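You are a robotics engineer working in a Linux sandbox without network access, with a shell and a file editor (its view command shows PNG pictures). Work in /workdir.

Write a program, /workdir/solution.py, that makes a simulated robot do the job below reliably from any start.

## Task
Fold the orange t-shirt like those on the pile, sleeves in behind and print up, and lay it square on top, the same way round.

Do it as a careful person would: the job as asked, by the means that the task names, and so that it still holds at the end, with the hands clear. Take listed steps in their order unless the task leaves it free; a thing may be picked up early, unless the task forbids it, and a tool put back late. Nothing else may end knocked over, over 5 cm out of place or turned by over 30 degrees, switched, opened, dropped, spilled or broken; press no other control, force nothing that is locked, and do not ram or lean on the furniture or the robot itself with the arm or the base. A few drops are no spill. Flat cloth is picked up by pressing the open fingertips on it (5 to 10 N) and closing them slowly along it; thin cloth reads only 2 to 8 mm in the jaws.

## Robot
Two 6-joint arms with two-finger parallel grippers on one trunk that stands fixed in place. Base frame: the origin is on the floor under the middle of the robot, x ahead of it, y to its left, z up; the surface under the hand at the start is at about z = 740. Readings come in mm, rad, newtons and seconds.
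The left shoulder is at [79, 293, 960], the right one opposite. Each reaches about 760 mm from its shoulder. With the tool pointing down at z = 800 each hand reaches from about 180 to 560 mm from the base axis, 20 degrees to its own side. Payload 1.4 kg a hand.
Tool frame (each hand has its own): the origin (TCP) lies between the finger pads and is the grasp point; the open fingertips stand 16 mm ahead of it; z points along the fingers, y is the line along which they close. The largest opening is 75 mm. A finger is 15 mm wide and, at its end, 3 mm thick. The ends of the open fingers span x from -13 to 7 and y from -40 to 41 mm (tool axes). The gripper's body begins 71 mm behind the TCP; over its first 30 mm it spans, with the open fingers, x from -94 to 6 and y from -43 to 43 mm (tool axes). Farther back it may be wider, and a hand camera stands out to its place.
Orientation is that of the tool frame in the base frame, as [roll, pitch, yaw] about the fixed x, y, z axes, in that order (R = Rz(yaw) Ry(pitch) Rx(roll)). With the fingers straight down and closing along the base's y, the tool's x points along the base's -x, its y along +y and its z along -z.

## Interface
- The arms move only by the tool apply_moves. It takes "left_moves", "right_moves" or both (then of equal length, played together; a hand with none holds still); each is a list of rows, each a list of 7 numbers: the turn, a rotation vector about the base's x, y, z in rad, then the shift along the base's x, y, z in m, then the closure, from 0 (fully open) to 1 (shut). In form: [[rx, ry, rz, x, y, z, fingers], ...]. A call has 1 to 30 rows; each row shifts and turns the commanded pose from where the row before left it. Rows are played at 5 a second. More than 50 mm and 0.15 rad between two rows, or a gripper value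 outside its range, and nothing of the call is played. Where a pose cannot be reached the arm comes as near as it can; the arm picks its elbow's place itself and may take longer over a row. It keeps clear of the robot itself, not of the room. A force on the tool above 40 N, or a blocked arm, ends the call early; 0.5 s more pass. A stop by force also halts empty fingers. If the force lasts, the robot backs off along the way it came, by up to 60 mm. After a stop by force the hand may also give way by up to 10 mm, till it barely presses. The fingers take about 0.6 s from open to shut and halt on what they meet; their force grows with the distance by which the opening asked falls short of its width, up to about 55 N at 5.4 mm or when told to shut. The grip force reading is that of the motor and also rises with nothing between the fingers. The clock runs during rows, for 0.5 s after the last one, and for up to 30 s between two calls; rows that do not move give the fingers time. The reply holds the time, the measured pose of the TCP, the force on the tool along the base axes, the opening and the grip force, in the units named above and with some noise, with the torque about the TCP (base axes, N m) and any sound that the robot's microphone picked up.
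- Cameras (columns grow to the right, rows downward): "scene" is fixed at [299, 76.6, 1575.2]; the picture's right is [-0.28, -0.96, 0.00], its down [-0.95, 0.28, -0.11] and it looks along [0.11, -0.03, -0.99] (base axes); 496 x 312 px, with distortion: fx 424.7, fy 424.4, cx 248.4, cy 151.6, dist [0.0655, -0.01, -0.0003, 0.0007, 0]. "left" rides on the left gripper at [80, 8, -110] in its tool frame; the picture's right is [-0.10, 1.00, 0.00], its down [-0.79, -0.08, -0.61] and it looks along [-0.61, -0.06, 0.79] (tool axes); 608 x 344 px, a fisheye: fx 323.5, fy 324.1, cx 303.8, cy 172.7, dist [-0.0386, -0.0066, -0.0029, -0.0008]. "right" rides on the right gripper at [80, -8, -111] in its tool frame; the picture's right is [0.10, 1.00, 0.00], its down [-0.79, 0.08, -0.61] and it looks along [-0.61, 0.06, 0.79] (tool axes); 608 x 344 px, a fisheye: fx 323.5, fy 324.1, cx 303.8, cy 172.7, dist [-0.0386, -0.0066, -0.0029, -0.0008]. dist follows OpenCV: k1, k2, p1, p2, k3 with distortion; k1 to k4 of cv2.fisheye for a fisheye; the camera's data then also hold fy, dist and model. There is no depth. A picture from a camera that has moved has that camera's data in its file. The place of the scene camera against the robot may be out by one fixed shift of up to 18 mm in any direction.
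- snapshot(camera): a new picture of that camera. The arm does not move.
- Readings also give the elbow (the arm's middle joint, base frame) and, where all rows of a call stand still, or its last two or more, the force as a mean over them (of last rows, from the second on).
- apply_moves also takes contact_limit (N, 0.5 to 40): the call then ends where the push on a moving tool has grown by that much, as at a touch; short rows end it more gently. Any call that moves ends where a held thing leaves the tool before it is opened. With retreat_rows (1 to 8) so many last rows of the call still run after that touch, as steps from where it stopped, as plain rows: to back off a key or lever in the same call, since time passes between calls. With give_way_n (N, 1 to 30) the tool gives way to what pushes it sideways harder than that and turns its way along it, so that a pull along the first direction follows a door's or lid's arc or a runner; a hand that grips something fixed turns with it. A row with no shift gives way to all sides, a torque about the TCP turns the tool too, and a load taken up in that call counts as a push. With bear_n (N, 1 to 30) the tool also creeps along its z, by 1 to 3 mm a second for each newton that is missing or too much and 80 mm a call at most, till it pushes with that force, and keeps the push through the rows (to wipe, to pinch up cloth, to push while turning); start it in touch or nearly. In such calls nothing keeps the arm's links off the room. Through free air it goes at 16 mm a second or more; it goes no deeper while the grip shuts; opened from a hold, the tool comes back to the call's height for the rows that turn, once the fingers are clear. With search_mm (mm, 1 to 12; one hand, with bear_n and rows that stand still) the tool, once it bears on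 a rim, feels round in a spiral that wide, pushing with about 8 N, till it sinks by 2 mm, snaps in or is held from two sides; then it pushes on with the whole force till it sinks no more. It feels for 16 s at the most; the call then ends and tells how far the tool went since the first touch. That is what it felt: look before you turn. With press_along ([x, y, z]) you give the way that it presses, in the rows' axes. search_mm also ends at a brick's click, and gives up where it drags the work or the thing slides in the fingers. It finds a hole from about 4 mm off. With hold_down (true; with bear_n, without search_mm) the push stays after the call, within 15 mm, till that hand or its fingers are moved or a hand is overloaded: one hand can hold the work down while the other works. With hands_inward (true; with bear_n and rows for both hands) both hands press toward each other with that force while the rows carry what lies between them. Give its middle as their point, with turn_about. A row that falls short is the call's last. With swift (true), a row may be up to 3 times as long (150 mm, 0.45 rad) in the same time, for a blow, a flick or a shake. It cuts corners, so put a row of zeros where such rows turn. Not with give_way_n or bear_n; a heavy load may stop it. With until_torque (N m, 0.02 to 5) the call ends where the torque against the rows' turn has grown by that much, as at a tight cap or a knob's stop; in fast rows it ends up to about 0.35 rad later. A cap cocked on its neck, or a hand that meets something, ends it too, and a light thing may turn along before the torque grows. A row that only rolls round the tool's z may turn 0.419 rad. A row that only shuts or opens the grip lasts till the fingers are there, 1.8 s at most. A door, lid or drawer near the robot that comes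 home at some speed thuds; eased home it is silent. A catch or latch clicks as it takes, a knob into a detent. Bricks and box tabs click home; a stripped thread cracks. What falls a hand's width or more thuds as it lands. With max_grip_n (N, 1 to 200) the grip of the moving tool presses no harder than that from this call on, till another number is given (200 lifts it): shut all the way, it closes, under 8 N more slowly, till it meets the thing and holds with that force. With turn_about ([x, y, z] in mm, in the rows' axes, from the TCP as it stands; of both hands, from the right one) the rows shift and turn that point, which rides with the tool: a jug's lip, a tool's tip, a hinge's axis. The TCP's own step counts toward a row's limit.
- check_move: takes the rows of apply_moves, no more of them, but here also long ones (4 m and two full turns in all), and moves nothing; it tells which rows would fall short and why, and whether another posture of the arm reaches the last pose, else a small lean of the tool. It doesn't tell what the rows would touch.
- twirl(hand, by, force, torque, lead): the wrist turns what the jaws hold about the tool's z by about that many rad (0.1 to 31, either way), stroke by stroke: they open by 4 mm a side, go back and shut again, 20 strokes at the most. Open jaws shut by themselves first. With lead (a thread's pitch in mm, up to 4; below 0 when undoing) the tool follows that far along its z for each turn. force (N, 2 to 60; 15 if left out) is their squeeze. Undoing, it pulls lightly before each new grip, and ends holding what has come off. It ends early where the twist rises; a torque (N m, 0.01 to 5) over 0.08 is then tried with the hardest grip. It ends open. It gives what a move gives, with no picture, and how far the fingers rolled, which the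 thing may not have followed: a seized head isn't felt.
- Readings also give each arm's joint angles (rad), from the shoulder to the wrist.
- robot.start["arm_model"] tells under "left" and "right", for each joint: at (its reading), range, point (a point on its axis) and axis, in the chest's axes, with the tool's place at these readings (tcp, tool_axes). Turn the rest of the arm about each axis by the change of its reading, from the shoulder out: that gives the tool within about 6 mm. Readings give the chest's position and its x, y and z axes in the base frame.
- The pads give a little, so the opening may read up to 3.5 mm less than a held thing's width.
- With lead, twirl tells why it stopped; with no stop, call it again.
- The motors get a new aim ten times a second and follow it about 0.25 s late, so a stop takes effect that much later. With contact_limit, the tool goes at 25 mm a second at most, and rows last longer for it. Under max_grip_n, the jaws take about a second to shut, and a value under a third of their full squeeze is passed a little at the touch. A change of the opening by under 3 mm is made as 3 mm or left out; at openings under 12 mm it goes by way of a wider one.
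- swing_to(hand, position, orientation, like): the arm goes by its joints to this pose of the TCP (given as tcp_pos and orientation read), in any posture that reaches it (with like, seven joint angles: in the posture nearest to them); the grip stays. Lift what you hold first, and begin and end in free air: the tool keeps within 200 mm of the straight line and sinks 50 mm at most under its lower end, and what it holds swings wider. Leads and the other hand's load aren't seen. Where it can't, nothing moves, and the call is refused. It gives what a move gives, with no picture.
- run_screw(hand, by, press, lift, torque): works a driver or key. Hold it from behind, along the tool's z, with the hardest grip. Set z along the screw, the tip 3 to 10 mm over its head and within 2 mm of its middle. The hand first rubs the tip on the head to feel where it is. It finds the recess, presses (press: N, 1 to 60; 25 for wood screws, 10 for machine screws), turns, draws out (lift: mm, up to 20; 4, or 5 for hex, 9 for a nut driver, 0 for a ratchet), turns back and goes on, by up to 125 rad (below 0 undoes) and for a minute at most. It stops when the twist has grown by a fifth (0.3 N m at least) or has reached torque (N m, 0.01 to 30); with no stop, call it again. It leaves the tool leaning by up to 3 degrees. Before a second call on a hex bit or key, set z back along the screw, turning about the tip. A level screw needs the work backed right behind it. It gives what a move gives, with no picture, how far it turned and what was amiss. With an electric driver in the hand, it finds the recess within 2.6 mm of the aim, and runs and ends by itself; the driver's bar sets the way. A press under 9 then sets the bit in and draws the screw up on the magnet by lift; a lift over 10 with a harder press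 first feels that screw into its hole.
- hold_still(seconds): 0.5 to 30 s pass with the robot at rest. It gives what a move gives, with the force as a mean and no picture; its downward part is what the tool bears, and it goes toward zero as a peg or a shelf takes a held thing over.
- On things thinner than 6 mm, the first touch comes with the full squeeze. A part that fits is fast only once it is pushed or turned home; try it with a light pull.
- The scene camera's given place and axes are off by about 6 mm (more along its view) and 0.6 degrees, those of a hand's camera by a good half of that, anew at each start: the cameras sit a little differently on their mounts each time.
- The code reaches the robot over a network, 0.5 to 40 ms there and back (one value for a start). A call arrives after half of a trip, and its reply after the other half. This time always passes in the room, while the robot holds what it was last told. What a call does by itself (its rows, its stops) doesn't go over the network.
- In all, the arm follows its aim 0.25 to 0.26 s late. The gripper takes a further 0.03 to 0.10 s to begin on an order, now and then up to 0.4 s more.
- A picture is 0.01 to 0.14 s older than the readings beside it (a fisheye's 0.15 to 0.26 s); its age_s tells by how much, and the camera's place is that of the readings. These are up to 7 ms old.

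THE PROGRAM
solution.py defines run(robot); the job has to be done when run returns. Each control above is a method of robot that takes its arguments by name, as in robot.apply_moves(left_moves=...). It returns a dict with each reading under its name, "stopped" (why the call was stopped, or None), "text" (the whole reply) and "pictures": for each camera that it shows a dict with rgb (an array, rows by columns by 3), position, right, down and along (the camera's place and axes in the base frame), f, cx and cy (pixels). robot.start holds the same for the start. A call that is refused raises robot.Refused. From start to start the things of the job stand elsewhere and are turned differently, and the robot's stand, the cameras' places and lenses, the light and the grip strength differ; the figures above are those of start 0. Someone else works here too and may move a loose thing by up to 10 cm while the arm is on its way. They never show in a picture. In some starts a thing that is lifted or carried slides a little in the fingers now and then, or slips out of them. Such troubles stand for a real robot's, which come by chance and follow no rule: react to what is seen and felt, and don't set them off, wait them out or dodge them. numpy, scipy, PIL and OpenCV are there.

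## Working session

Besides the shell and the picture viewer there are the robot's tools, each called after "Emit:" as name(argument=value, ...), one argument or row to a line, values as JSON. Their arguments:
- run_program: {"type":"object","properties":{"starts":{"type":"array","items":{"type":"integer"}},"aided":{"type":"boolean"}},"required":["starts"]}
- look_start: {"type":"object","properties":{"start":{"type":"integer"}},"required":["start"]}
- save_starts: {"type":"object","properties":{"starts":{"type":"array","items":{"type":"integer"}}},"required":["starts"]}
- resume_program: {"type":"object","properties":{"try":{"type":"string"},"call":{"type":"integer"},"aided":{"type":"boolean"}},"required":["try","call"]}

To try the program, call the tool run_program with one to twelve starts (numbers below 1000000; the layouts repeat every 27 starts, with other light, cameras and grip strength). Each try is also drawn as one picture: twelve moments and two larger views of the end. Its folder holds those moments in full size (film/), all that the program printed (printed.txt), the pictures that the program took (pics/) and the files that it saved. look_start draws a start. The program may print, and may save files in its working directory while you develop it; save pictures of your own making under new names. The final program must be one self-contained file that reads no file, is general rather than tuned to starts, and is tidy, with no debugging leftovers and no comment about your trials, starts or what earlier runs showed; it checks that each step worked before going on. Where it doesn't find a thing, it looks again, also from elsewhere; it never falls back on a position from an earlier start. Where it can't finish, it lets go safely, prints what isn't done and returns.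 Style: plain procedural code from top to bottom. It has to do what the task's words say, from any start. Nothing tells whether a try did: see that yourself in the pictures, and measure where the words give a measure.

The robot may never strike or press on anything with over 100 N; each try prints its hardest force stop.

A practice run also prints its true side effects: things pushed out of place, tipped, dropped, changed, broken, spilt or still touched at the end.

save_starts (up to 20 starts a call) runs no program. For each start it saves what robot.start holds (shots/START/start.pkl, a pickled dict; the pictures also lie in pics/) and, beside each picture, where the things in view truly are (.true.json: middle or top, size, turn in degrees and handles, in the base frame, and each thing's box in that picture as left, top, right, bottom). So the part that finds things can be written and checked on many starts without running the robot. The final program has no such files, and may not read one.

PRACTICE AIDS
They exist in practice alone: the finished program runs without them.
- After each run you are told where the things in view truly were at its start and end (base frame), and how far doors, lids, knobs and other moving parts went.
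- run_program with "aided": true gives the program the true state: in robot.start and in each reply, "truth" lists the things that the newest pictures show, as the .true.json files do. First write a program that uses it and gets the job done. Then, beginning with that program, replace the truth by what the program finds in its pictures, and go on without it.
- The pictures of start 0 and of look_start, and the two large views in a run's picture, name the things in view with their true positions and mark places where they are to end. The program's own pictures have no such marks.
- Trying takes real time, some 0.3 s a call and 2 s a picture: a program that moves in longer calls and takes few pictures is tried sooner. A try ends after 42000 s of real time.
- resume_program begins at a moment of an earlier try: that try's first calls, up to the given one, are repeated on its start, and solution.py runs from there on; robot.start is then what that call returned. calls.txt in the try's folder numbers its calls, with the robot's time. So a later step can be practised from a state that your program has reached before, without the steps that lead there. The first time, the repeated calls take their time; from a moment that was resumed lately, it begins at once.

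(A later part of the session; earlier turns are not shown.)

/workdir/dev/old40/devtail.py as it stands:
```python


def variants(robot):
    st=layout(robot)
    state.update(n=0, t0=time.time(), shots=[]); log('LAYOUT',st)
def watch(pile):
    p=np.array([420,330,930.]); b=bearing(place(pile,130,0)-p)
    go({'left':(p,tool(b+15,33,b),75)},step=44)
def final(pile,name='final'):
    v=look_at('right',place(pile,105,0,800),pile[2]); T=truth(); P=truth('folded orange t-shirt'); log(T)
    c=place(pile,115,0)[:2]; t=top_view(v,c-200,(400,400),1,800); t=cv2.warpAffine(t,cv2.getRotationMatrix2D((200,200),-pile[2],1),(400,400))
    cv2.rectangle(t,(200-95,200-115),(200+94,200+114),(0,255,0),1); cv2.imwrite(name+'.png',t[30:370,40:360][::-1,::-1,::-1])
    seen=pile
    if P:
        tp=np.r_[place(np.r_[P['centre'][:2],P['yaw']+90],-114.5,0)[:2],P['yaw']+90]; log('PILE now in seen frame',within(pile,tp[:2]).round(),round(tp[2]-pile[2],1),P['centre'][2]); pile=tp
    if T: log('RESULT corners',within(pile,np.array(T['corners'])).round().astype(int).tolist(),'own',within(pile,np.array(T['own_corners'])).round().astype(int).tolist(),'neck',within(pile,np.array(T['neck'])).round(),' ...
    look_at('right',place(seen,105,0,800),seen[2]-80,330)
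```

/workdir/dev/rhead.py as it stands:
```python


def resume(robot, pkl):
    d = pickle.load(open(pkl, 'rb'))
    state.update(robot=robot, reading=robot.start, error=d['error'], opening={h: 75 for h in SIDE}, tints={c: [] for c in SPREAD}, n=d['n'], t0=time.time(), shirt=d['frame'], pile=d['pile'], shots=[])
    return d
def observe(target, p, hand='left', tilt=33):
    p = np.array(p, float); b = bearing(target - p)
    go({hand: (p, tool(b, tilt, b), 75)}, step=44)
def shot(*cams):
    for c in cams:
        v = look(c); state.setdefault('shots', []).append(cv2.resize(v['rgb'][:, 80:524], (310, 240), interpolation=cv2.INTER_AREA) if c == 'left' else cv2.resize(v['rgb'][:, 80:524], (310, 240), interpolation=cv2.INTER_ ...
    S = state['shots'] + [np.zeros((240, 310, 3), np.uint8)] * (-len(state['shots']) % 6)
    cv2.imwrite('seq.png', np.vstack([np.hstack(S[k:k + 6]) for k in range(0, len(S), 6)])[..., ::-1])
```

View /workdir/tmp/m.png

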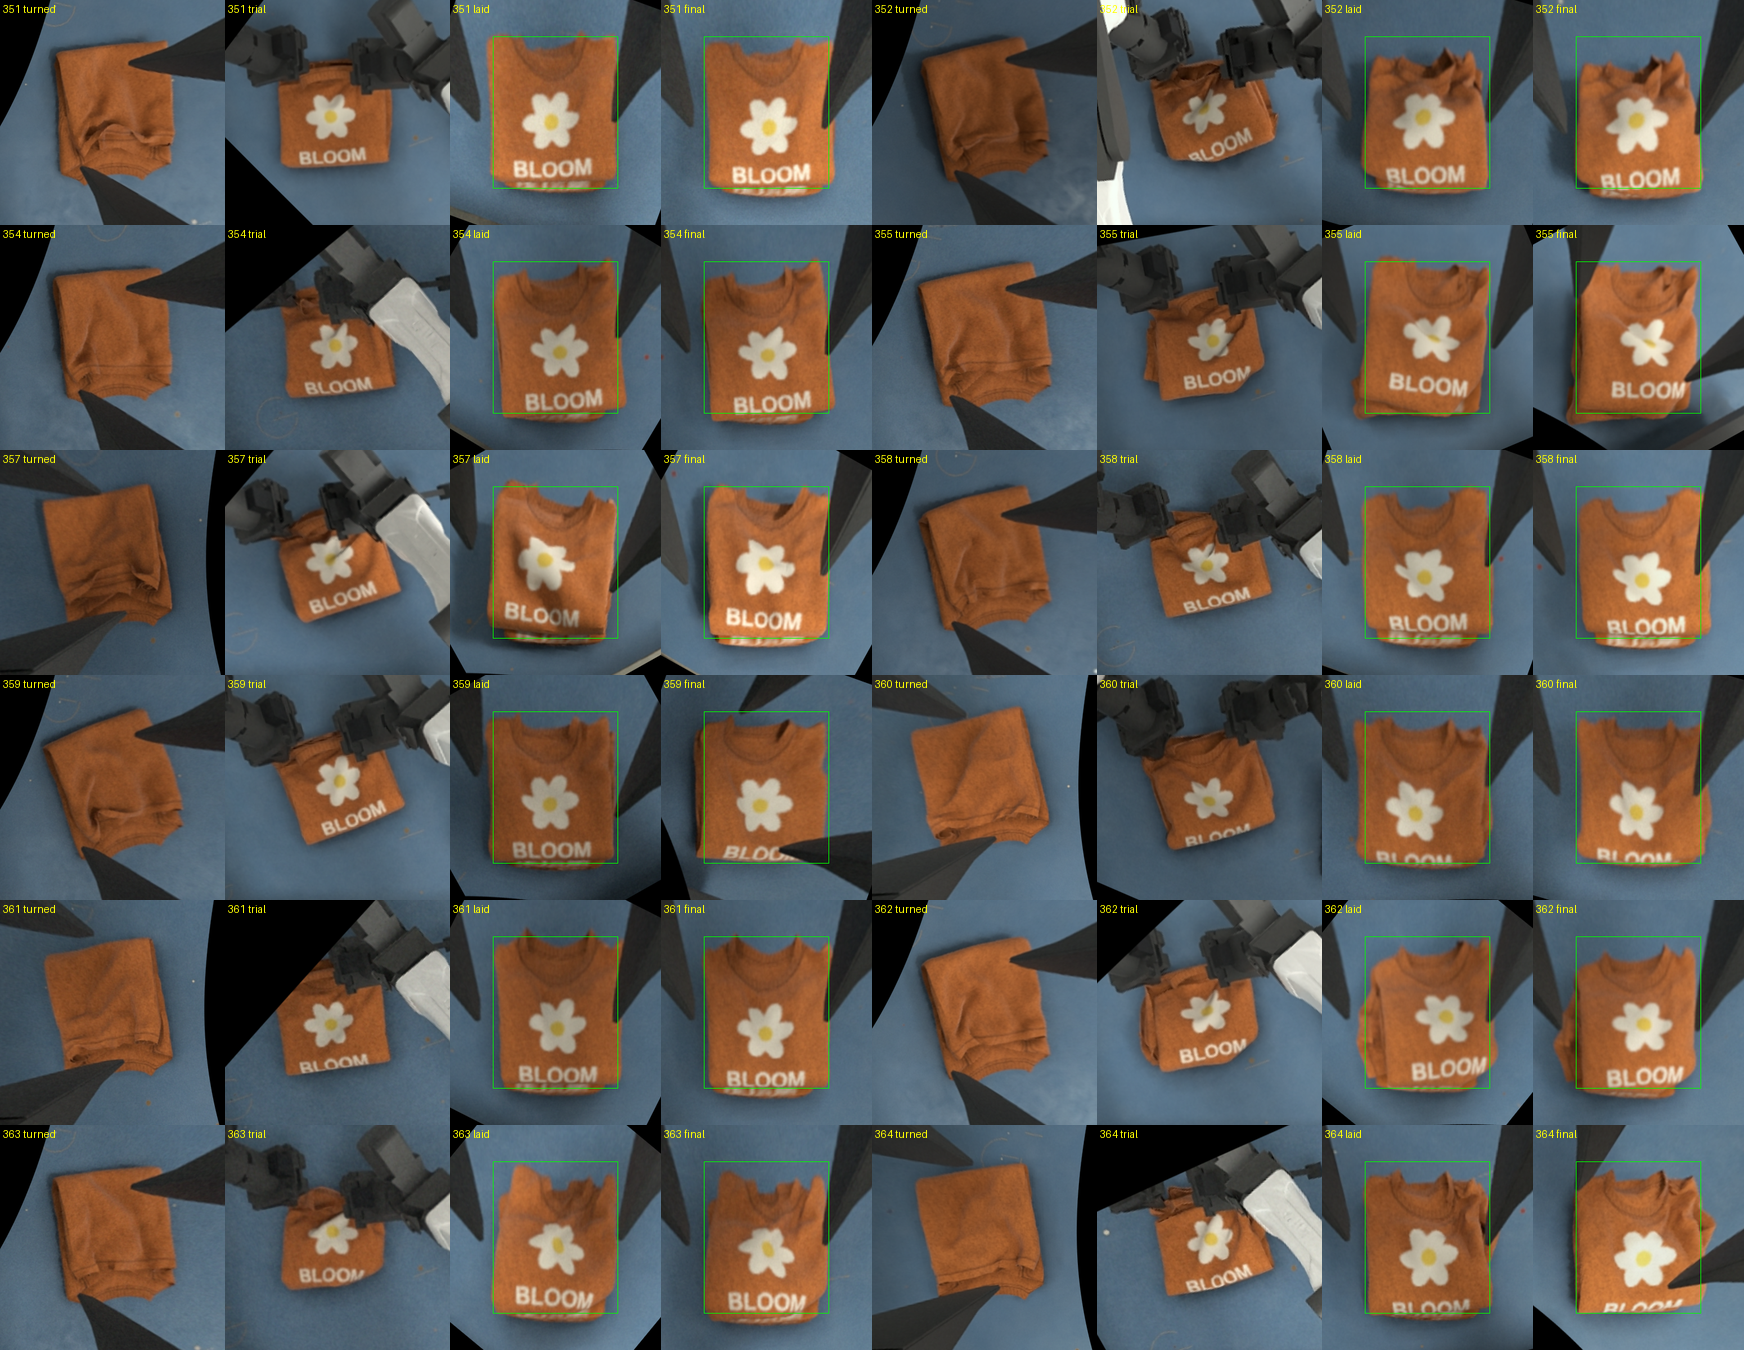

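```bash
cd /workdir/dev; wc -l core.py grasp.py main.py devtail.py rhead.py; cat main.py
```

```text
  491 core.py
  238 grasp.py
  351 main.py
   18 devtail.py
   14 rhead.py
 1112 total


# ---------------------------------------------------------------- finding the shirt and the pile

DEPTH, LEAN, ASIDE, INSIDE, CLOSE, HELD, DROP, ALL_LAYERS, RISE, TOUCH, BIAS, JAWS = 54, 60, 15, 27, 14, 176, 28, 3.5, .3, 6, 14, 38


def survey():
    """Find the open shirt and, from its outline in several views, the errors of the arms and cameras."""
    state['error'] = {name: np.zeros(len(spread)) for name, spread in SPREAD.items()}
    views = [look(hand) for hand in SIDE]
    park()
    views.append(look('scene'))
    shirt = match_outline(views, SHIRT, np.array([260., 0, 0]), FLAT, reach=400, spin=180)
    shirt = fit_outline(views[-1:], SHIRT, shirt, FLAT, ['scene'], (30, 15, 8))[0]
    log('coarse', shirt)  #DEV
    for along, across, z, yaw in (60, 210, 900, 15), (230, 180, 890, -80), (300, 280, 815, 0), (50, 190, 815, 75):
        goals = {}
        for hand, side in SIDE.items():
            tip = place(shirt, along, side * across, z)
            tip[0] = max(tip[0], 290)
            goals[hand] = (*reaching(hand, tip, tool(free_yaw(hand, tip, shirt[2] + side * yaw, 100))), 75)
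        go(goals, step=44)
        rest()
        views += [look(hand) for hand in SIDE]
    state['shirt'], share = fit_outline(views, SHIRT, shirt, FLAT, list(SPREAD), (60, 30, 15, 8))
    log('survey', state['shirt'], share, state['error'])  #DEV
    park()
    if share < .8:
        raise Trouble('the views of the shirt do not agree')


def find_pile():
    """Find the pile's top shirt; its frame has the origin in the middle of the fold edge."""
    stations = [place(state['pile'], 100, 0, PILE_TOP)] if 'pile' in state else []
    stations += [np.array([x, y * side, PILE_TOP]) for x, y in ((400, 430), (300, 380), (300, 560), (540, 450))
                 for side in (-1, 1)]
    extra, yaw = (20, state['pile'][2]) if state.get('laid') else (0, None)
    for station in stations:
        hand = HAND[np.sign(station[1])]
        pile, fits = find_print(look_at(hand, station, 0), station + UP * extra, 240, yaw), []
        while pile is not None and len(fits) < 3:
            middle = place(pile, 100, 0, PILE_TOP + extra)
            view = look_at(hand, middle, pile[2])
            pile = find_print(view, middle, yaw=yaw)
            if pile is not None:
                pile, share = fit_outline([view], FOLDED, pile, PILE + [0, extra])
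                log('pile', pile, share)  #DEV
                fits.append((share, pile))
                if share > .9 or extra:
                    break
        park([hand])
        share, pile = max(fits, key=lambda fit: fit[0], default=(0, None))
        if share > .5 - extra / 60:
            state['pile'] = pile
            return
    raise Trouble('the pile was not found')


# ---------------------------------------------------------------- folding

def sticking_out(view, shirt, side):
    """The (along, across) of the edge points on one side of the shirt that lie well beyond its fold line."""
    points = seen_edges([view], shirt, STRIP)[0] * [1, side]
    limit = np.interp(points[:, 0], [-20, 0, 220, 247, 341, 453, 473], [0, 185, 185, 225, 280, 100, 0])
    return points[(points[:, 1] > SIDE_FOLD + 35) & (points[:, 1] < limit)]


def fold_side(side):
    """Turn one side of the shirt, with its sleeve, in over the back."""
    hand, done = HAND[side], state['folded']
    scene = look('scene')
    outline = np.clip(SHIRT, [0, -WIDTH / 2 if -1 in done else -np.inf], [np.inf, WIDTH / 2 if 1 in done else np.inf])
    shirt = match_outline([scene], outline, state['shirt'], FLAT)
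    shirt = state['shirt'] = fit_outline([scene], SHIRT, shirt, FLAT)[0]
    log('refit', shirt)  #DEV
    along, across = state.get(('flap', side), (324, 248))
    inward = shirt[2] - 90 * side
    grasp = place(shirt, along, side * across), [inward + 180], tool(shirt[2], 5, inward)
    start = scoop({hand: grasp}, FLAT, 20, scene)[1][hand]
    along, across = within(shirt, start)
    end = place(shirt, along, 2 * side * SIDE_FOLD - across, start[2] + 24 + 5 * len(done))
    way = [(tip, tool(shirt[2])) for tip in arc(start + UP * 24, end, start[2] + 65)]
    try:
        lay_down({hand: way}, heading(inward), 45, shirt[2])
    except Trouble as trouble:
        print('While folding a side:', trouble)
        let_go()
    park([hand])
    scene = look('scene')
    plan_picture('step%d' % (len(done) + 1), [scene]); log(truth())  #DEV
    points = sticking_out(scene, shirt, side)
    if len(points) > 10:
        along = np.clip(points[points[:, 1].argmax(), 0], 30, 324)
        state['flap', side] = along, points[np.argsort(abs(points[:, 0] - along))[:6], 1].max()
        raise Trouble('a side of the shirt still sticks out')
    done.append(side)


def find_corner(views, guess, forward, side, levels):
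    """A near corner of cloth that stretches away along the bearing forward, and its two edges' outward bearings."""
    corner, edges = guess, [forward + 180 * side, forward + 90 * side]
    for edge, other in edges, edges[::-1]:
        corner = corner + heading(edge) * (edge_offset(views, corner - 28 * heading(other), edge, levels) or 0)
    return corner, edges


def turning(path, first, last):
    """The points of a path, each with tool axes that turn evenly from first to last."""
    spin = Rotation.from_matrix(last @ first.T).as_rotvec()
    return [(tip, cv2.Rodrigues(spin * (k + 1) / len(path))[0] @ first) for k, tip in enumerate(path)]


def fold_half():
    """Take the hem by both corners, draw the shirt within reach and lay the hem up to the collar."""
    views = look_over(state['shirt'], 220)
    plan_picture('strip', views)  #DEV
    strip, length, width = measure(views, state['shirt'], 440, WIDTH, STRIP)
    state['shirt'] = strip
    keep('sides', frame=strip)  #DEV
    if length < 380:
        raise Trouble('the shirt does not lie flat')
    grasps = {}
    for hand, side in SIDE.items():
        corner, edges = find_corner(views, place(strip, 0, side * width / 2), strip[2], side, STRIP)
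        yaw = free_yaw(hand, corner, strip[2] + 45 * side)
        grasps[hand] = corner, edges, lean(tool(yaw, 6, yaw - 90 * side), 24, yaw + 180)
    corners, tips = scoop(grasps, STRIP, 28, views[-1])

    forward = heading(strip[2])
    hem = within(strip, list(corners.values()))[:, 0].mean()
    (left_along, left_across), (right_along, right_across) = within(strip, [tips['left'], tips['right']])
    pull = max(0, (min(tip[0] for tip in tips.values()) - 235) / forward[0])
    drawn = max(0, pull - 14)       # the cloth stretches out before its far end follows
    reach = 2 * hem + HEM_FOLD - (left_along + right_along) / 2 - drawn
    log('hem', hem, left_along, left_across, right_along, right_across, 'pull', pull)  #DEV
    starts, ways = {}, {}
    for hand, side in SIDE.items():
        start, axes = starts[hand] = tips[hand] - pull * forward + UP * 14, pose(hand)[1]
        end = place(strip, reach, side * (left_across - right_across) / 2, tips[hand][2] + 34)
        yaw = free_yaw(hand, end, strip[2] + 80 * side)
        end += (.9 * (abs(yaw - strip[2]) - 74) + 5 * side) * forward       # skewed fingers stroke the hem farther
        ways[hand] = turning(arc(start, end, tips[hand][2] + 130, 14), axes, tool(yaw, 22, strip[2] - 90 * side))
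    carry({hand: [start] for hand, start in starts.items()})
    state['shirt'] = np.r_[place(strip, hem - pull, 0)[:2], strip[2]]
    try:
        lay_down(ways, forward, 38)
    except Trouble:
        put_back(starts, -forward)
        raise
    park()
    state['shirt'] = np.r_[place(state['shirt'], 215, 0)[:2], strip[2]]


# ---------------------------------------------------------------- laying the shirt on the pile

def find_packet():
    """Measure the folded shirt. Gives its length, its width and the views of it."""
    views = look_over(state['shirt'], LENGTH / 2)
    plan_picture('packet' if abs(wrapped(state['shirt'][2])) < 45 else 'turned' if abs(wrapped(state['shirt'][2])) > 150 else 'halfway', views, corner=place(state['shirt'], 115, 0)[:2] - 200, shape=(400, 400), z=752); log(truth())  #DEV
    packet, length, width = measure(views, state['shirt'], LENGTH, WIDTH, PACKET)
    keep('half' if abs(wrapped(packet[2])) < 45 else 'turned' if abs(wrapped(packet[2])) > 150 else 'halfway', frame=packet, pile=state['pile'], home=state.get('home'), length=length, width=width)  #DEV
    if abs(length - LENGTH) > 2 * TOLERANCE or abs(width - WIDTH) > 2 * TOLERANCE:
        raise Trouble('the folded shirt is not the right size')
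    state['shirt'] = packet
    return length, width, views


def turn_round():
    """Turn the packet till its fold edge is the far one, and slide it away from the pile's side of the table."""
    side = -int(np.sign(state['pile'][1]))
    for _ in range(6):
        length = find_packet()[0]
        packet = state['shirt']
        middle = place(packet, length / 2, 0, PACKET[1])
        spot, spin = np.array([606., 238. * side, PACKET[1]]), wrapped(180 + 9 * side - packet[2])
        log('TURN', (spot - middle).round(), round(spin))  #DEV
        if np.linalg.norm(spot - middle) < 28 and abs(spin) < 12:
            return
        if abs(spin) > 105:     # more than one roll of the wrist: the first half ends near the arm, where it turns freely
            spot[:2], spin = (470, 170 * side), spin / 2
        slide(HAND[side], middle, spot, 1.1 * spin)
        state['shirt'] = np.r_[(spot - length / 2 * heading(packet[2] + spin))[:2], packet[2] + spin]
    raise Trouble('the folded shirt could not be turned round')


def push_pile(goal, tolerance):
    """Push the pile sideways along a gentle curve till its middle and yaw are those of the goal."""
    hand = HAND[np.sign(state['home'][1])]
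    for _ in range(4):
        pile = state['pile']
        (along, across), yaw = within(goal, place(pile, LENGTH / 2, 0)), wrapped(pile[2] - goal[2])
        log('PILE error', round(along), round(across), round(yaw, 1))  #DEV
        if abs(across) < tolerance:
            return
        arc_end = along + across * np.tan(np.radians(yaw) / 2)
        leeway = across ** 2 / 2000
        start, end = np.array([along, across]), np.array([arc_end - np.clip(arc_end, -leeway, leeway), 0])
        third = np.sign(across) * np.linalg.norm(end - start) / 3
        curve = BPoly(np.array([[start], [start - third * heading(yaw + 90)[:2]], [end + [0, third]], [end]]), [0, 1])
        frames = []
        for share in np.linspace(0, 1, 3 + int(abs(third) / 8)):
            yaw = goal[2] + wrapped(bearing(third * curve(share, 1)) + 90)
            frames.append(np.r_[(place(goal, *curve(share)) - LENGTH / 2 * heading(yaw))[:2], yaw])
        try:
            state['pile'] = shove(hand, np.array(frames), np.sign(across))
        except Trouble as trouble:
            print('While pushing the pile:', trouble)
            log('TROUBLE', trouble)  #DEV
            let_go()
        find_pile()
    raise Trouble('the pile does not slide as it should')


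def fetch_pile():
    """Push the pile in along an arc till it lies beside the packet, where both hands reach over it."""
    if 'home' not in state:
        find_pile()
        state['home'] = np.r_[place(state['pile'], LENGTH / 2, 0)[:2], state['pile'][2]]
    home, side, goals = state['home'], np.sign(state['home'][1]), []
    clear = max(-5, 25 + side * place(state['shirt'], LENGTH + 125, -side * (WIDTH / 2 + 63))[1])    # room for a gripper
    for yaw in -side * np.arange(-31, 36, 2):
        y = side * (LENGTH / 2 * abs(heading(yaw)[1]) + WIDTH / 2 * heading(yaw)[0] + clear)
        x = home[0] - (y - home[1]) * np.tan(np.radians(yaw + home[2]) / 2)
        sharpness = np.radians(abs(yaw - home[2])) / max(abs(y - home[1]), 50)
        goals.append((max(2 * (405 - x), x - 405) + 2e4 * sharpness + .5 * side * yaw, x, y, yaw))
    log('fetch', clear, home, np.array(min(goals)))  #DEV
    push_pile(np.array(min(goals)[1:]), 25)


def laying_ways(frame, pinches, level, lead):
    """The hands' ways that lift the packet till it hangs, carry it over a frame and lay it out there, fold edge first.

    The pinches tell where each hand holds it, as (along from the fold edge, across)."""
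    ways, back = {}, -60 * heading(bearing(pose('left')[0] - pose('right')[0]) - 90)
    for hand, (along, across) in pinches.items():
        tip, axes = pose(hand)
        inward = frame[2] - 90 * SIDE[hand]
        upright, hanging = tool(inward, 26, inward), place(frame, lead, across, level + along + 44)
        lifted = np.r_[(tip + back)[:2], hanging[2]]
        ways[hand] = turning(np.linspace(tip, lifted, 13)[1:], axes, upright)
        ways[hand] += [(point, upright) for point in np.linspace(lifted, hanging, 13)[1:]]
        ways[hand] += [(place(frame, at, across, level + height), upright) for at, height in
                       ((lead, along + 16), (along / 2 - 12, along / 2 + 25), (along - 35, DROP + 6),
                        (along - 24, DROP), (along - 12, DROP), (along, DROP))]
    return ways


def lay_on_pile():
    """Lift the packet by both corners of its open end till it hangs, and lay it out on the pile with the print up.

    It is first laid out on the bare table and not let go, where its edges show how it sits in the fingers."""
    length, width, views = find_packet()
    packet, pile = state['shirt'], state['pile']
    away = wrapped(packet[2] + 180)
    grasps = {}
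    for hand, side in SIDE.items():
        corner, edges = find_corner(views, place(packet, length - 12, -side * width / 2), away, side, PACKET)
        grasps[hand] = corner, edges, lying(hand, corner + UP * 10, away - 28 * side)
    corners, tips = clasp(grasps, away, views[-1], JAWS)

    starts = {hand: (tips[hand] + UP * 14, pose(hand)[1]) for hand in SIDE}
    trial = np.r_[(sum(tips.values()) / 2 - (HELD + 78) * heading(away))[:2], away]
    pinches = {hand: (HELD - .7 * ((tips[hand] - corners[hand]) @ heading(away) - 60), within(trial, tips[hand])[1])
               for hand in SIDE}
    log('pinch', trial, {h: np.round(p) for h, p in pinches.items()})  #DEV
    try:
        ways = laying_ways(trial, pinches, TABLE, -42)
        for hand, way in ways.items():
            way.append((way[-1][0] + 25 * heading(away), way[-1][1]))
        for part in slice(4), slice(4, 12), slice(12, 24), slice(24, -3), slice(-3, None):
            carry({hand: way[part] for hand, way in ways.items()})
            if part.stop in (4, 24): rest(); shot(*SIDE)  #DEV
        rest()
        scene = look('scene')
        plan_picture('trial', [scene], corner=place(trial, 130, 0)[:2] - 200, shape=(400, 400), z=752); log('TRIAL', truth()); shot(*SIDE)  #DEV
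        seen, _, _ = measure([scene], np.r_[place(trial, 25, 0)[:2], away], length, width, PACKET)
        for hand in SIDE:
            (tip, axes), nominal = pose(hand), np.array(pinches[hand])
            wrap = BIAS + 20 * axes[:, 2] @ heading(away)       # cloth taken up by the bend round the fingertips
            pinches[hand] = nominal + np.clip(within(seen, tip) + [wrap, 0] - nominal, -30, 30)
            log('wrap', round(wrap))  #DEV
            log('pinch', hand, nominal.round(), pose(hand)[0].round(), within(seen, pose(hand)[0]).round())  #DEV
        keep('trial', frame=seen, pile=pile, home=state['home'], pinches=pinches)  #DEV
        ways = laying_ways(pile, pinches, PILE_TOP, 3)
        for part in slice(12), slice(12, 24):
            carry({hand: way[part] for hand, way in ways.items()})
    except Trouble:
        put_back(starts, -heading(away))
        raise
    rest()
    shot('left', 'right', 'scene'); log(truth()); log('TOP', truth('folded orange t-shirt'))  #DEV
    keep('hang', frame=packet, pile=pile, home=state['home'], ways=ways)  #DEV
    lay_down({hand: way[24:] for hand, way in ways.items()}, heading(pile[2]) + RISE * UP, 45)
    state['laid'] = True
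    park()
    final(pile, 'laid')  #DEV


def return_pile():
    """Push the pile back to where it stood."""
    push_pile(state['home'], 25)
    final(state['pile'])  #DEV


def check_pile():
    """Make sure that the shirt on top shows its print in the middle and keeps to the pile's edges."""
    pile = state['pile']
    middle = place(pile, 100, 0, PILE_TOP + 20)
    view = look_at(HAND[np.sign(pile[1])], middle, pile[2])
    park()
    top = find_print(view, middle, yaw=pile[2])
    log('CHECK print', None if top is None else within(pile, top))  #DEV
    if top is None:
        raise Trouble('its print does not show')
    if abs(within(pile, top)).max() > TOLERANCE:
        raise Trouble('it does not lie square on the pile')


def attempt(name, step):
    """Try a step up to three times; tell whether it worked."""
    for _ in range(3):
        try:
            log('STEP', name)  #DEV
            step()
            return True
        except (Trouble, state['robot'].Refused) as trouble:
            print(f'Trouble in {name}: {trouble}')
            log('TROUBLE', trouble)  #DEV
            let_go()
    return False


def run(robot):
    state.update(robot=robot, reading=robot.start, folded=[], tints={camera: [] for camera in SPREAD},
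                 opening={hand: robot.start[hand + '_opening'] for hand in SIDE})
    variants(robot)  #DEV
    steps = [('finding the shirt', survey), ('finding the pile', find_pile),
             ('folding in the right side', lambda: fold_side(-1)), ('folding in the left side', lambda: fold_side(1)),
             ('folding the shirt in half', fold_half), ('turning the shirt round', turn_round),
             ('drawing the pile near', fetch_pile), ('laying the shirt on the pile', lay_on_pile),
             ('putting the pile back', return_pile), ('leaving the shirt square on the pile', check_pile)]
    for number, (name, step) in enumerate(steps):
        if not attempt(name, step):
            undone = [name for name, _ in steps[number:]]
            if step is not return_pile and 'putting the pile back' in undone:
                if 'home' not in state or attempt('putting the pile back', return_pile):
                    undone.remove('putting the pile back')
            print('Not done:', ', '.join(undone))
            return
    print('The shirt lies folded on the pile.')
```

```bash
cd /workdir/dev; cat grasp.py; cat devtail.py; cat mk.sh
```

```text
# ---------------------------------------------------------------- handling cloth

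def pressing(force):
    return dict(bear_n=force, press_along=[0, 0, -1])


def touch_down(hands, force):
    """Lower the fingertips till they bear on what lies under them."""
    for _ in range(3):
        heights = {hand: pose(hand)[0][2] for hand in hands}
        go(dict.fromkeys(hands, (None, None, None)), rows=5, **pressing(force))
        if all(heights[hand] - pose(hand)[0][2] < 3 for hand in hands):
            return


def holds(hand):
    return state['opening'][hand] < 1 and state['reading'][hand + '_opening'] > .8


def sighted(hand, point, edges, levels):
    """A point moved onto the cloth's edges, given by their outward bearings, as the hand's camera now sees them."""
    view = look(hand)
    for gate in 35, 15:
        for edge in edges:
            log('   offset', hand, edge_offset([view], point, edge, levels, gate=gate))  #DEV
            point = point + heading(edge) * (edge_offset([view], point, edge, levels, gate=gate) or 0)
    return point


def scoop(grasps, levels, inset, scene, opening=45.):
    """Take cloth by an edge or a corner, given as hand: (point, the edges' outward bearings, tool axes).

    The inner finger pins the cloth while the outer one slides in from the bare table and stands the edge up.
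    Gives the points on the edge as they were last seen, and where the fingertips closed."""
    points = {hand: point for hand, (point, _, _) in grasps.items()}
    hands, outward, tools = list(grasps), {}, {}
    for hand, (point, edges, axes) in grasps.items():
        outward[hand] = heading(bearing(axes[:, 1])) * np.sign(axes[:, 1] @ heading(np.mean(edges)))
        along_edge = np.cross(UP, outward[hand])
        along_edge *= np.sign(along_edge @ (point - arm_base(hand)))
        for tip in (point - outward[hand] * inset, point + outward[hand] * (opening / 2 - inset) + UP * 20):
            axes = reaching(hand, tip, axes, bearing(along_edge))[1]
        tools[hand] = axes

    def above(height):
        return {hand: (points[hand] + outward[hand] * (opening / 2 - inset) + UP * height, tools[hand], opening)
                for hand in hands}

    thickness = (levels[1] - levels[0]) / 2
    go({hand: (*reaching(hand, tip, axes), opening) for hand, (tip, axes, _) in above(85 + thickness).items()}, step=44)
    for repeat in range(3):
        go(above(50 + thickness))
        go(above(34 + thickness))
        if not repeat:
            check_unmoved(scene)
        points.update({hand: sighted(hand, points[hand], grasps[hand][1], levels) for hand in hands})
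        go(above(12))
        touch_down(hands, 6)
        go({hand: (pose(hand)[0] - outward[hand] * (opening / 2 - 1), None, 0) for hand in hands}, rows=5, **pressing(6))
        for hand in hands: log('   held', hand, round((points[hand] - pose(hand)[0]) @ outward[hand]), state['reading'][hand + '_opening'])  #DEV
        hands = [hand for hand in hands if not holds(hand)]
        if not hands:
            tips = {hand: pose(hand)[0] for hand in grasps}
            go({hand: (tip + UP * 26, None, 0) for hand, tip in tips.items()})
            return points, tips
        go({hand: (pose(hand)[0] + UP * 40, None, 20) for hand in hands})
        inset += 4
    raise Trouble('the cloth could not be picked up')


def creep(goals):
    """Push fingertips along the table to their goals, in steps too short for friction to jam them."""
    starts, ordered = {hand: pose(hand)[0] for hand in goals}, dict.fromkeys(goals, 0)
    for _ in range(11):
        steps = {}
        for hand, goal in goals.items():
            tip, forward = pose(hand)[0], heading(bearing(goal - starts[hand]))
            gone, ahead = (tip - starts[hand]) @ forward, (goal - tip) * [1, 1, 0]
            lag = 0 if state['reading']['stopped'] else ordered[hand] - gone
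            if lag > 11 or ahead @ forward > 5:
                step = (4 - lag) * forward if lag > 11 else ahead * min(1, 14 / np.linalg.norm(ahead))
                ordered[hand] = gone + lag + step @ forward
                steps[hand] = tip + step, None, None
            log('   creep', hand, round(gone), round(lag), state['reading'][hand + '_ft_force'])  #DEV
        if not steps:
            return
        go(steps, step=5, rows=3, **pressing(2))


def lying(hand, tip, toward):
    """Tool axes with one finger under the other, pointing toward a bearing as low as the wrist allows."""
    for tilt in range(LEAN, 50, -1):
        axes = within_roll(hand, tip, tool(toward - 90 * SIDE[hand], tilt, toward))
        if in_reach(hand, tip, axes):
            break
    return axes


def clasp(grasps, away, scene, opening):
    """Take all layers of the packet at both near corners, given as hand: (corner, its edges' bearings, tool axes).

    The tools lie low, and their lower fingers slide in along the table like spatulas.
    Gives the corners as they were last seen, and where the fingertips closed."""
    corners = {hand: corner for hand, (corner, _, _) in grasps.items()}
    lower = {hand: -opening / 2 * axes[:, 1] * np.sign(axes[2, 1]) for hand, (_, _, axes) in grasps.items()}
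    closing = {hand: lower[hand] * [1, 1, 0] + CLOSE * heading(away) for hand in grasps}

    def lower_finger_at(hand, depth, inset, height):
        return corners[hand] + depth * heading(away) - inset * heading(grasps[hand][1][1]) + UP * height - lower[hand]

    def above(height):
        return {hand: (lower_finger_at(hand, -18, ASIDE, height), axes, opening) for hand, (_, _, axes) in grasps.items()}

    for height in 100, 64, 48:
        go(above(height), step=44)
    check_unmoved(scene)
    corners.update({hand: sighted(hand, corner, edges, PACKET) for hand, (corner, edges, _) in grasps.items()})
    go(above(16), step=12)
    goals = {hand: lower_finger_at(hand, DEPTH, INSIDE, 0) for hand in SIDE}
    for repeat in range(3):
        touch_down(goals, TOUCH)
        shot(*SIDE)  #DEV
        creep(goals)
        shot(*SIDE)  #DEV
        go({hand: (pose(hand)[0] + closing[hand], None, 0) for hand in goals}, rows=5, **pressing(4))
        if any(state['reading'][hand + '_opening'] > 14 for hand in goals):
            go({hand: (None, None, 0) for hand in goals}, rows=4)
        shot(*SIDE)  #DEV
        for hand in SIDE: log('   held', hand, within(np.r_[corners[hand][:2], away], pose(hand)[0]).round(), state['reading'][hand + '_opening'])  #DEV
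        thin = [hand for hand in SIDE if state['reading'][hand + '_opening'] < ALL_LAYERS]
        if not thin or repeat == 2:
            break
        go({hand: (pose(hand)[0] - closing[hand] / 2 + UP * 12, None, opening) for hand in thin}, rows=5)
        goals = {hand: pose(hand)[0] + 14 * heading(away - 15 * SIDE[hand]) for hand in thin}
    if not all(map(holds, SIDE)):
        raise Trouble('the cloth could not be picked up')
    return corners, {hand: pose(hand)[0] for hand in SIDE}


def arc(start, end, top, count=12):
    """Points from start to end that climb to the height top and come down gently, so that cloth lies out flat."""
    shares = np.linspace(0, 1, count + 1)[1:]
    span = np.linalg.norm((end - start)[:2])
    points = start + shares[:, None] * (end - start)
    points[:, 2] = np.minimum(top, np.minimum(start[2] + span * shares, end[2] + .6 * span * (1 - shares)))
    return points


def carry(ways, toward=None, opening=0, rows=1):
    """Take each hand through its list of (tip, axes), leaned as its reach demands; shut fingers must keep their hold."""
    move({hand: [(*reaching(hand, tip, axes, toward), opening) for tip, axes in way] for hand, way in ways.items()},
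         step=44, rows=rows)
    if not opening and not all(map(holds, ways)):
        raise Trouble('the cloth slipped out of the fingers')


def lay_down(ways, onward, sweep, toward=None):
    """Carry cloth to the end of its way and open the fingers as they slide on, which strokes the held edge flat."""
    for part in (slice(-2), slice(-2, None)):
        carry({hand: way[part] for hand, way in ways.items()}, toward)
    if len(ways) > 1: shot(*ways); log(truth()); log('TOP',truth('folded orange t-shirt'))  #DEV
    for steps in ([14 * onward, sweep * onward], [(sweep - 5) * onward + 75 * UP]):
        carry({hand: [(way[-1][0] + step, way[-1][1]) for step in steps] for hand, way in ways.items()}, toward, 28, 2)


def put_back(starts, onward):
    """After a slip, lay what the hands still hold back to where they took it, given as hand: (tip, axes)."""
    ways = {hand: [(point, axes) for point in arc(pose(hand)[0], tip, tip[2] + 90)]
            for hand, (tip, axes) in starts.items() if holds(hand)}
    if ways:
        lay_down(ways, onward, 20)


def slide(hand, start, end, spin):
    """Press the open fingertips on something flat at one point and slide it to another, turning it on the way."""
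    first, last = (point - arm_base(hand) for point in (start, end))
    farther = np.linalg.norm(last) - np.linalg.norm(first)
    roll = (bearing(last) - bearing(first) - spin) * np.clip(.5 + farther / 200, .1, .9)    # least where the arm is long
    yaw = bearing(first) + np.clip(roll, -103, 103)

    def bearing_down(point, share):
        facing = yaw + share * spin
        return reaching(hand, point, tool(facing), facing if heading(facing) @ (point - arm_base(hand)) > 0 else None)

    for height in 70, 6:
        go({hand: (*bearing_down(start + UP * height, 0), 75)}, step=44)
    go({hand: (None, None, None)}, rows=6, **pressing(4))
    shift, lag = (end - start) * [1, 1, 0], np.zeros(3)
    start = pose(hand)[0]
    for shares in np.array_split(np.linspace(0, 1, 10)[1:], [4, 8]):
        level = start * [1, 1, 0] + UP * pose(hand)[0][2]
        way = [(*bearing_down(level + share * shift, share), None) for share in shares]
        move({hand: way}, step=15, **pressing(4))
        lag += (way[-1][0] - pose(hand)[0]) * [1, 1, 0]
    go({hand: (pose(hand)[0] - lag + UP * 12, None, None)}, rows=2)
    tip, axes = pose(hand)
    move({hand: [(*reaching(hand, tip + UP * 50, axes), None),
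                 (*reaching(hand, tip + UP * 110 - 50 * heading(bearing(last)), axes), None)]})


def shove(hand, frames, side):
    """Push the pile by one of its sides through a list of frames, with both open fingertips low on its bottom shirt.

    Goes as far as the wrist can follow, and gives the frame reached."""
    travel = np.linalg.norm(np.diff(frames[:, :2], axis=0), axis=1).sum()
    bend = np.radians(frames[-1, 2] - frames[0, 2]) / max(travel, 150)
    along = LENGTH / 2 - 5 - side * np.clip(9000 * bend, -25, 25)
    ways = []
    for face, tilt in (180, 6), (0, 40):
        way = []
        for frame in frames:
            toward = frame[2] - 90 * side
            tip, axes = place(frame, along, side * (WIDTH / 2 + 7), TABLE + 10), tool(toward + face, tilt, toward)
            if not np.allclose(within_roll(hand, tip, axes), axes):
                break
            way.append(reaching(hand, tip, axes))
        ways.append(way)
    way = max(ways, key=len)
    if len(way) < 2:
        raise Trouble('the side of the pile is out of reach')
    first, last = (side * heading(frame[2] + 90) for frame in (frames[0], frames[len(way) - 1]))
    for height in 120, 30, 5:
        go({hand: (*reaching(hand, way[0][0] + 32 * first + UP * height, way[0][1]), 75)}, step=44)
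    touch_down([hand], 3)
    goal = level = pose(hand)[0][2] + 5
    for part in [[0], *np.array_split(np.arange(1, len(way)), 1 + len(way) // 4), [-1]]:
        move({hand: [(np.r_[way[k][0][:2], level], way[k][1], 75) for k in part]}, step=15)
        tip = pose(hand)[0]
        if (tip - way[part[-1]][0]) @ first > 12:       # held back by the table: go higher
            level = goal = max(goal, tip[2] + 5)
        else:                                           # rise by half only, lest the fingers ride up the pile
            level = min(goal, (goal + tip[2]) / 2)
    shot('left', hand)  #DEV
    for height in 6, 120:
        go({hand: (*reaching(hand, way[-1][0] + 28 * last + UP * height, way[-1][1]), 75)})
    return frames[len(way) - 1]


def variants(robot):
    global JAWS
    st=layout(robot); JAWS={0:38,4:50,9:38,1:50,7:50,13:50,3:38,6:38,11:38,8:50,10:50,12:38}[st]
    state.update(n=0, t0=time.time(), shots=[]); log('LAYOUT',st,JAWS)
def watch(pile):
    p=np.array([420,330,930.]); b=bearing(place(pile,130,0)-p)
    go({'left':(p,tool(b+15,33,b),75)},step=44)
def final(pile,name='final'):
    v=look_at('right',place(pile,105,0,800),pile[2]); T=truth(); P=truth('folded orange t-shirt'); log(T)
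    c=place(pile,115,0)[:2]; t=top_view(v,c-200,(400,400),1,800); t=cv2.warpAffine(t,cv2.getRotationMatrix2D((200,200),-pile[2],1),(400,400))
    cv2.rectangle(t,(200-95,200-115),(200+94,200+114),(0,255,0),1); cv2.imwrite(name+'.png',t[30:370,40:360][::-1,::-1,::-1])
    seen=pile
    if P:
        tp=np.r_[place(np.r_[P['centre'][:2],P['yaw']+90],-114.5,0)[:2],P['yaw']+90]; log('PILE now in seen frame',within(pile,tp[:2]).round(),round(tp[2]-pile[2],1),P['centre'][2]); pile=tp
    if T: log('RESULT corners',within(pile,np.array(T['corners'])).round().astype(int).tolist(),'own',within(pile,np.array(T['own_corners'])).round().astype(int).tolist(),'neck',within(pile,np.array(T['neck'])).round(),'top',T['top_z'])
    look_at('right',place(seen,105,0,800),seen[2]-80,330)
cd /workdir/dev; cat devhead.py "$@" > ../solution.py; python3 -m py_compile ../solution.py
```

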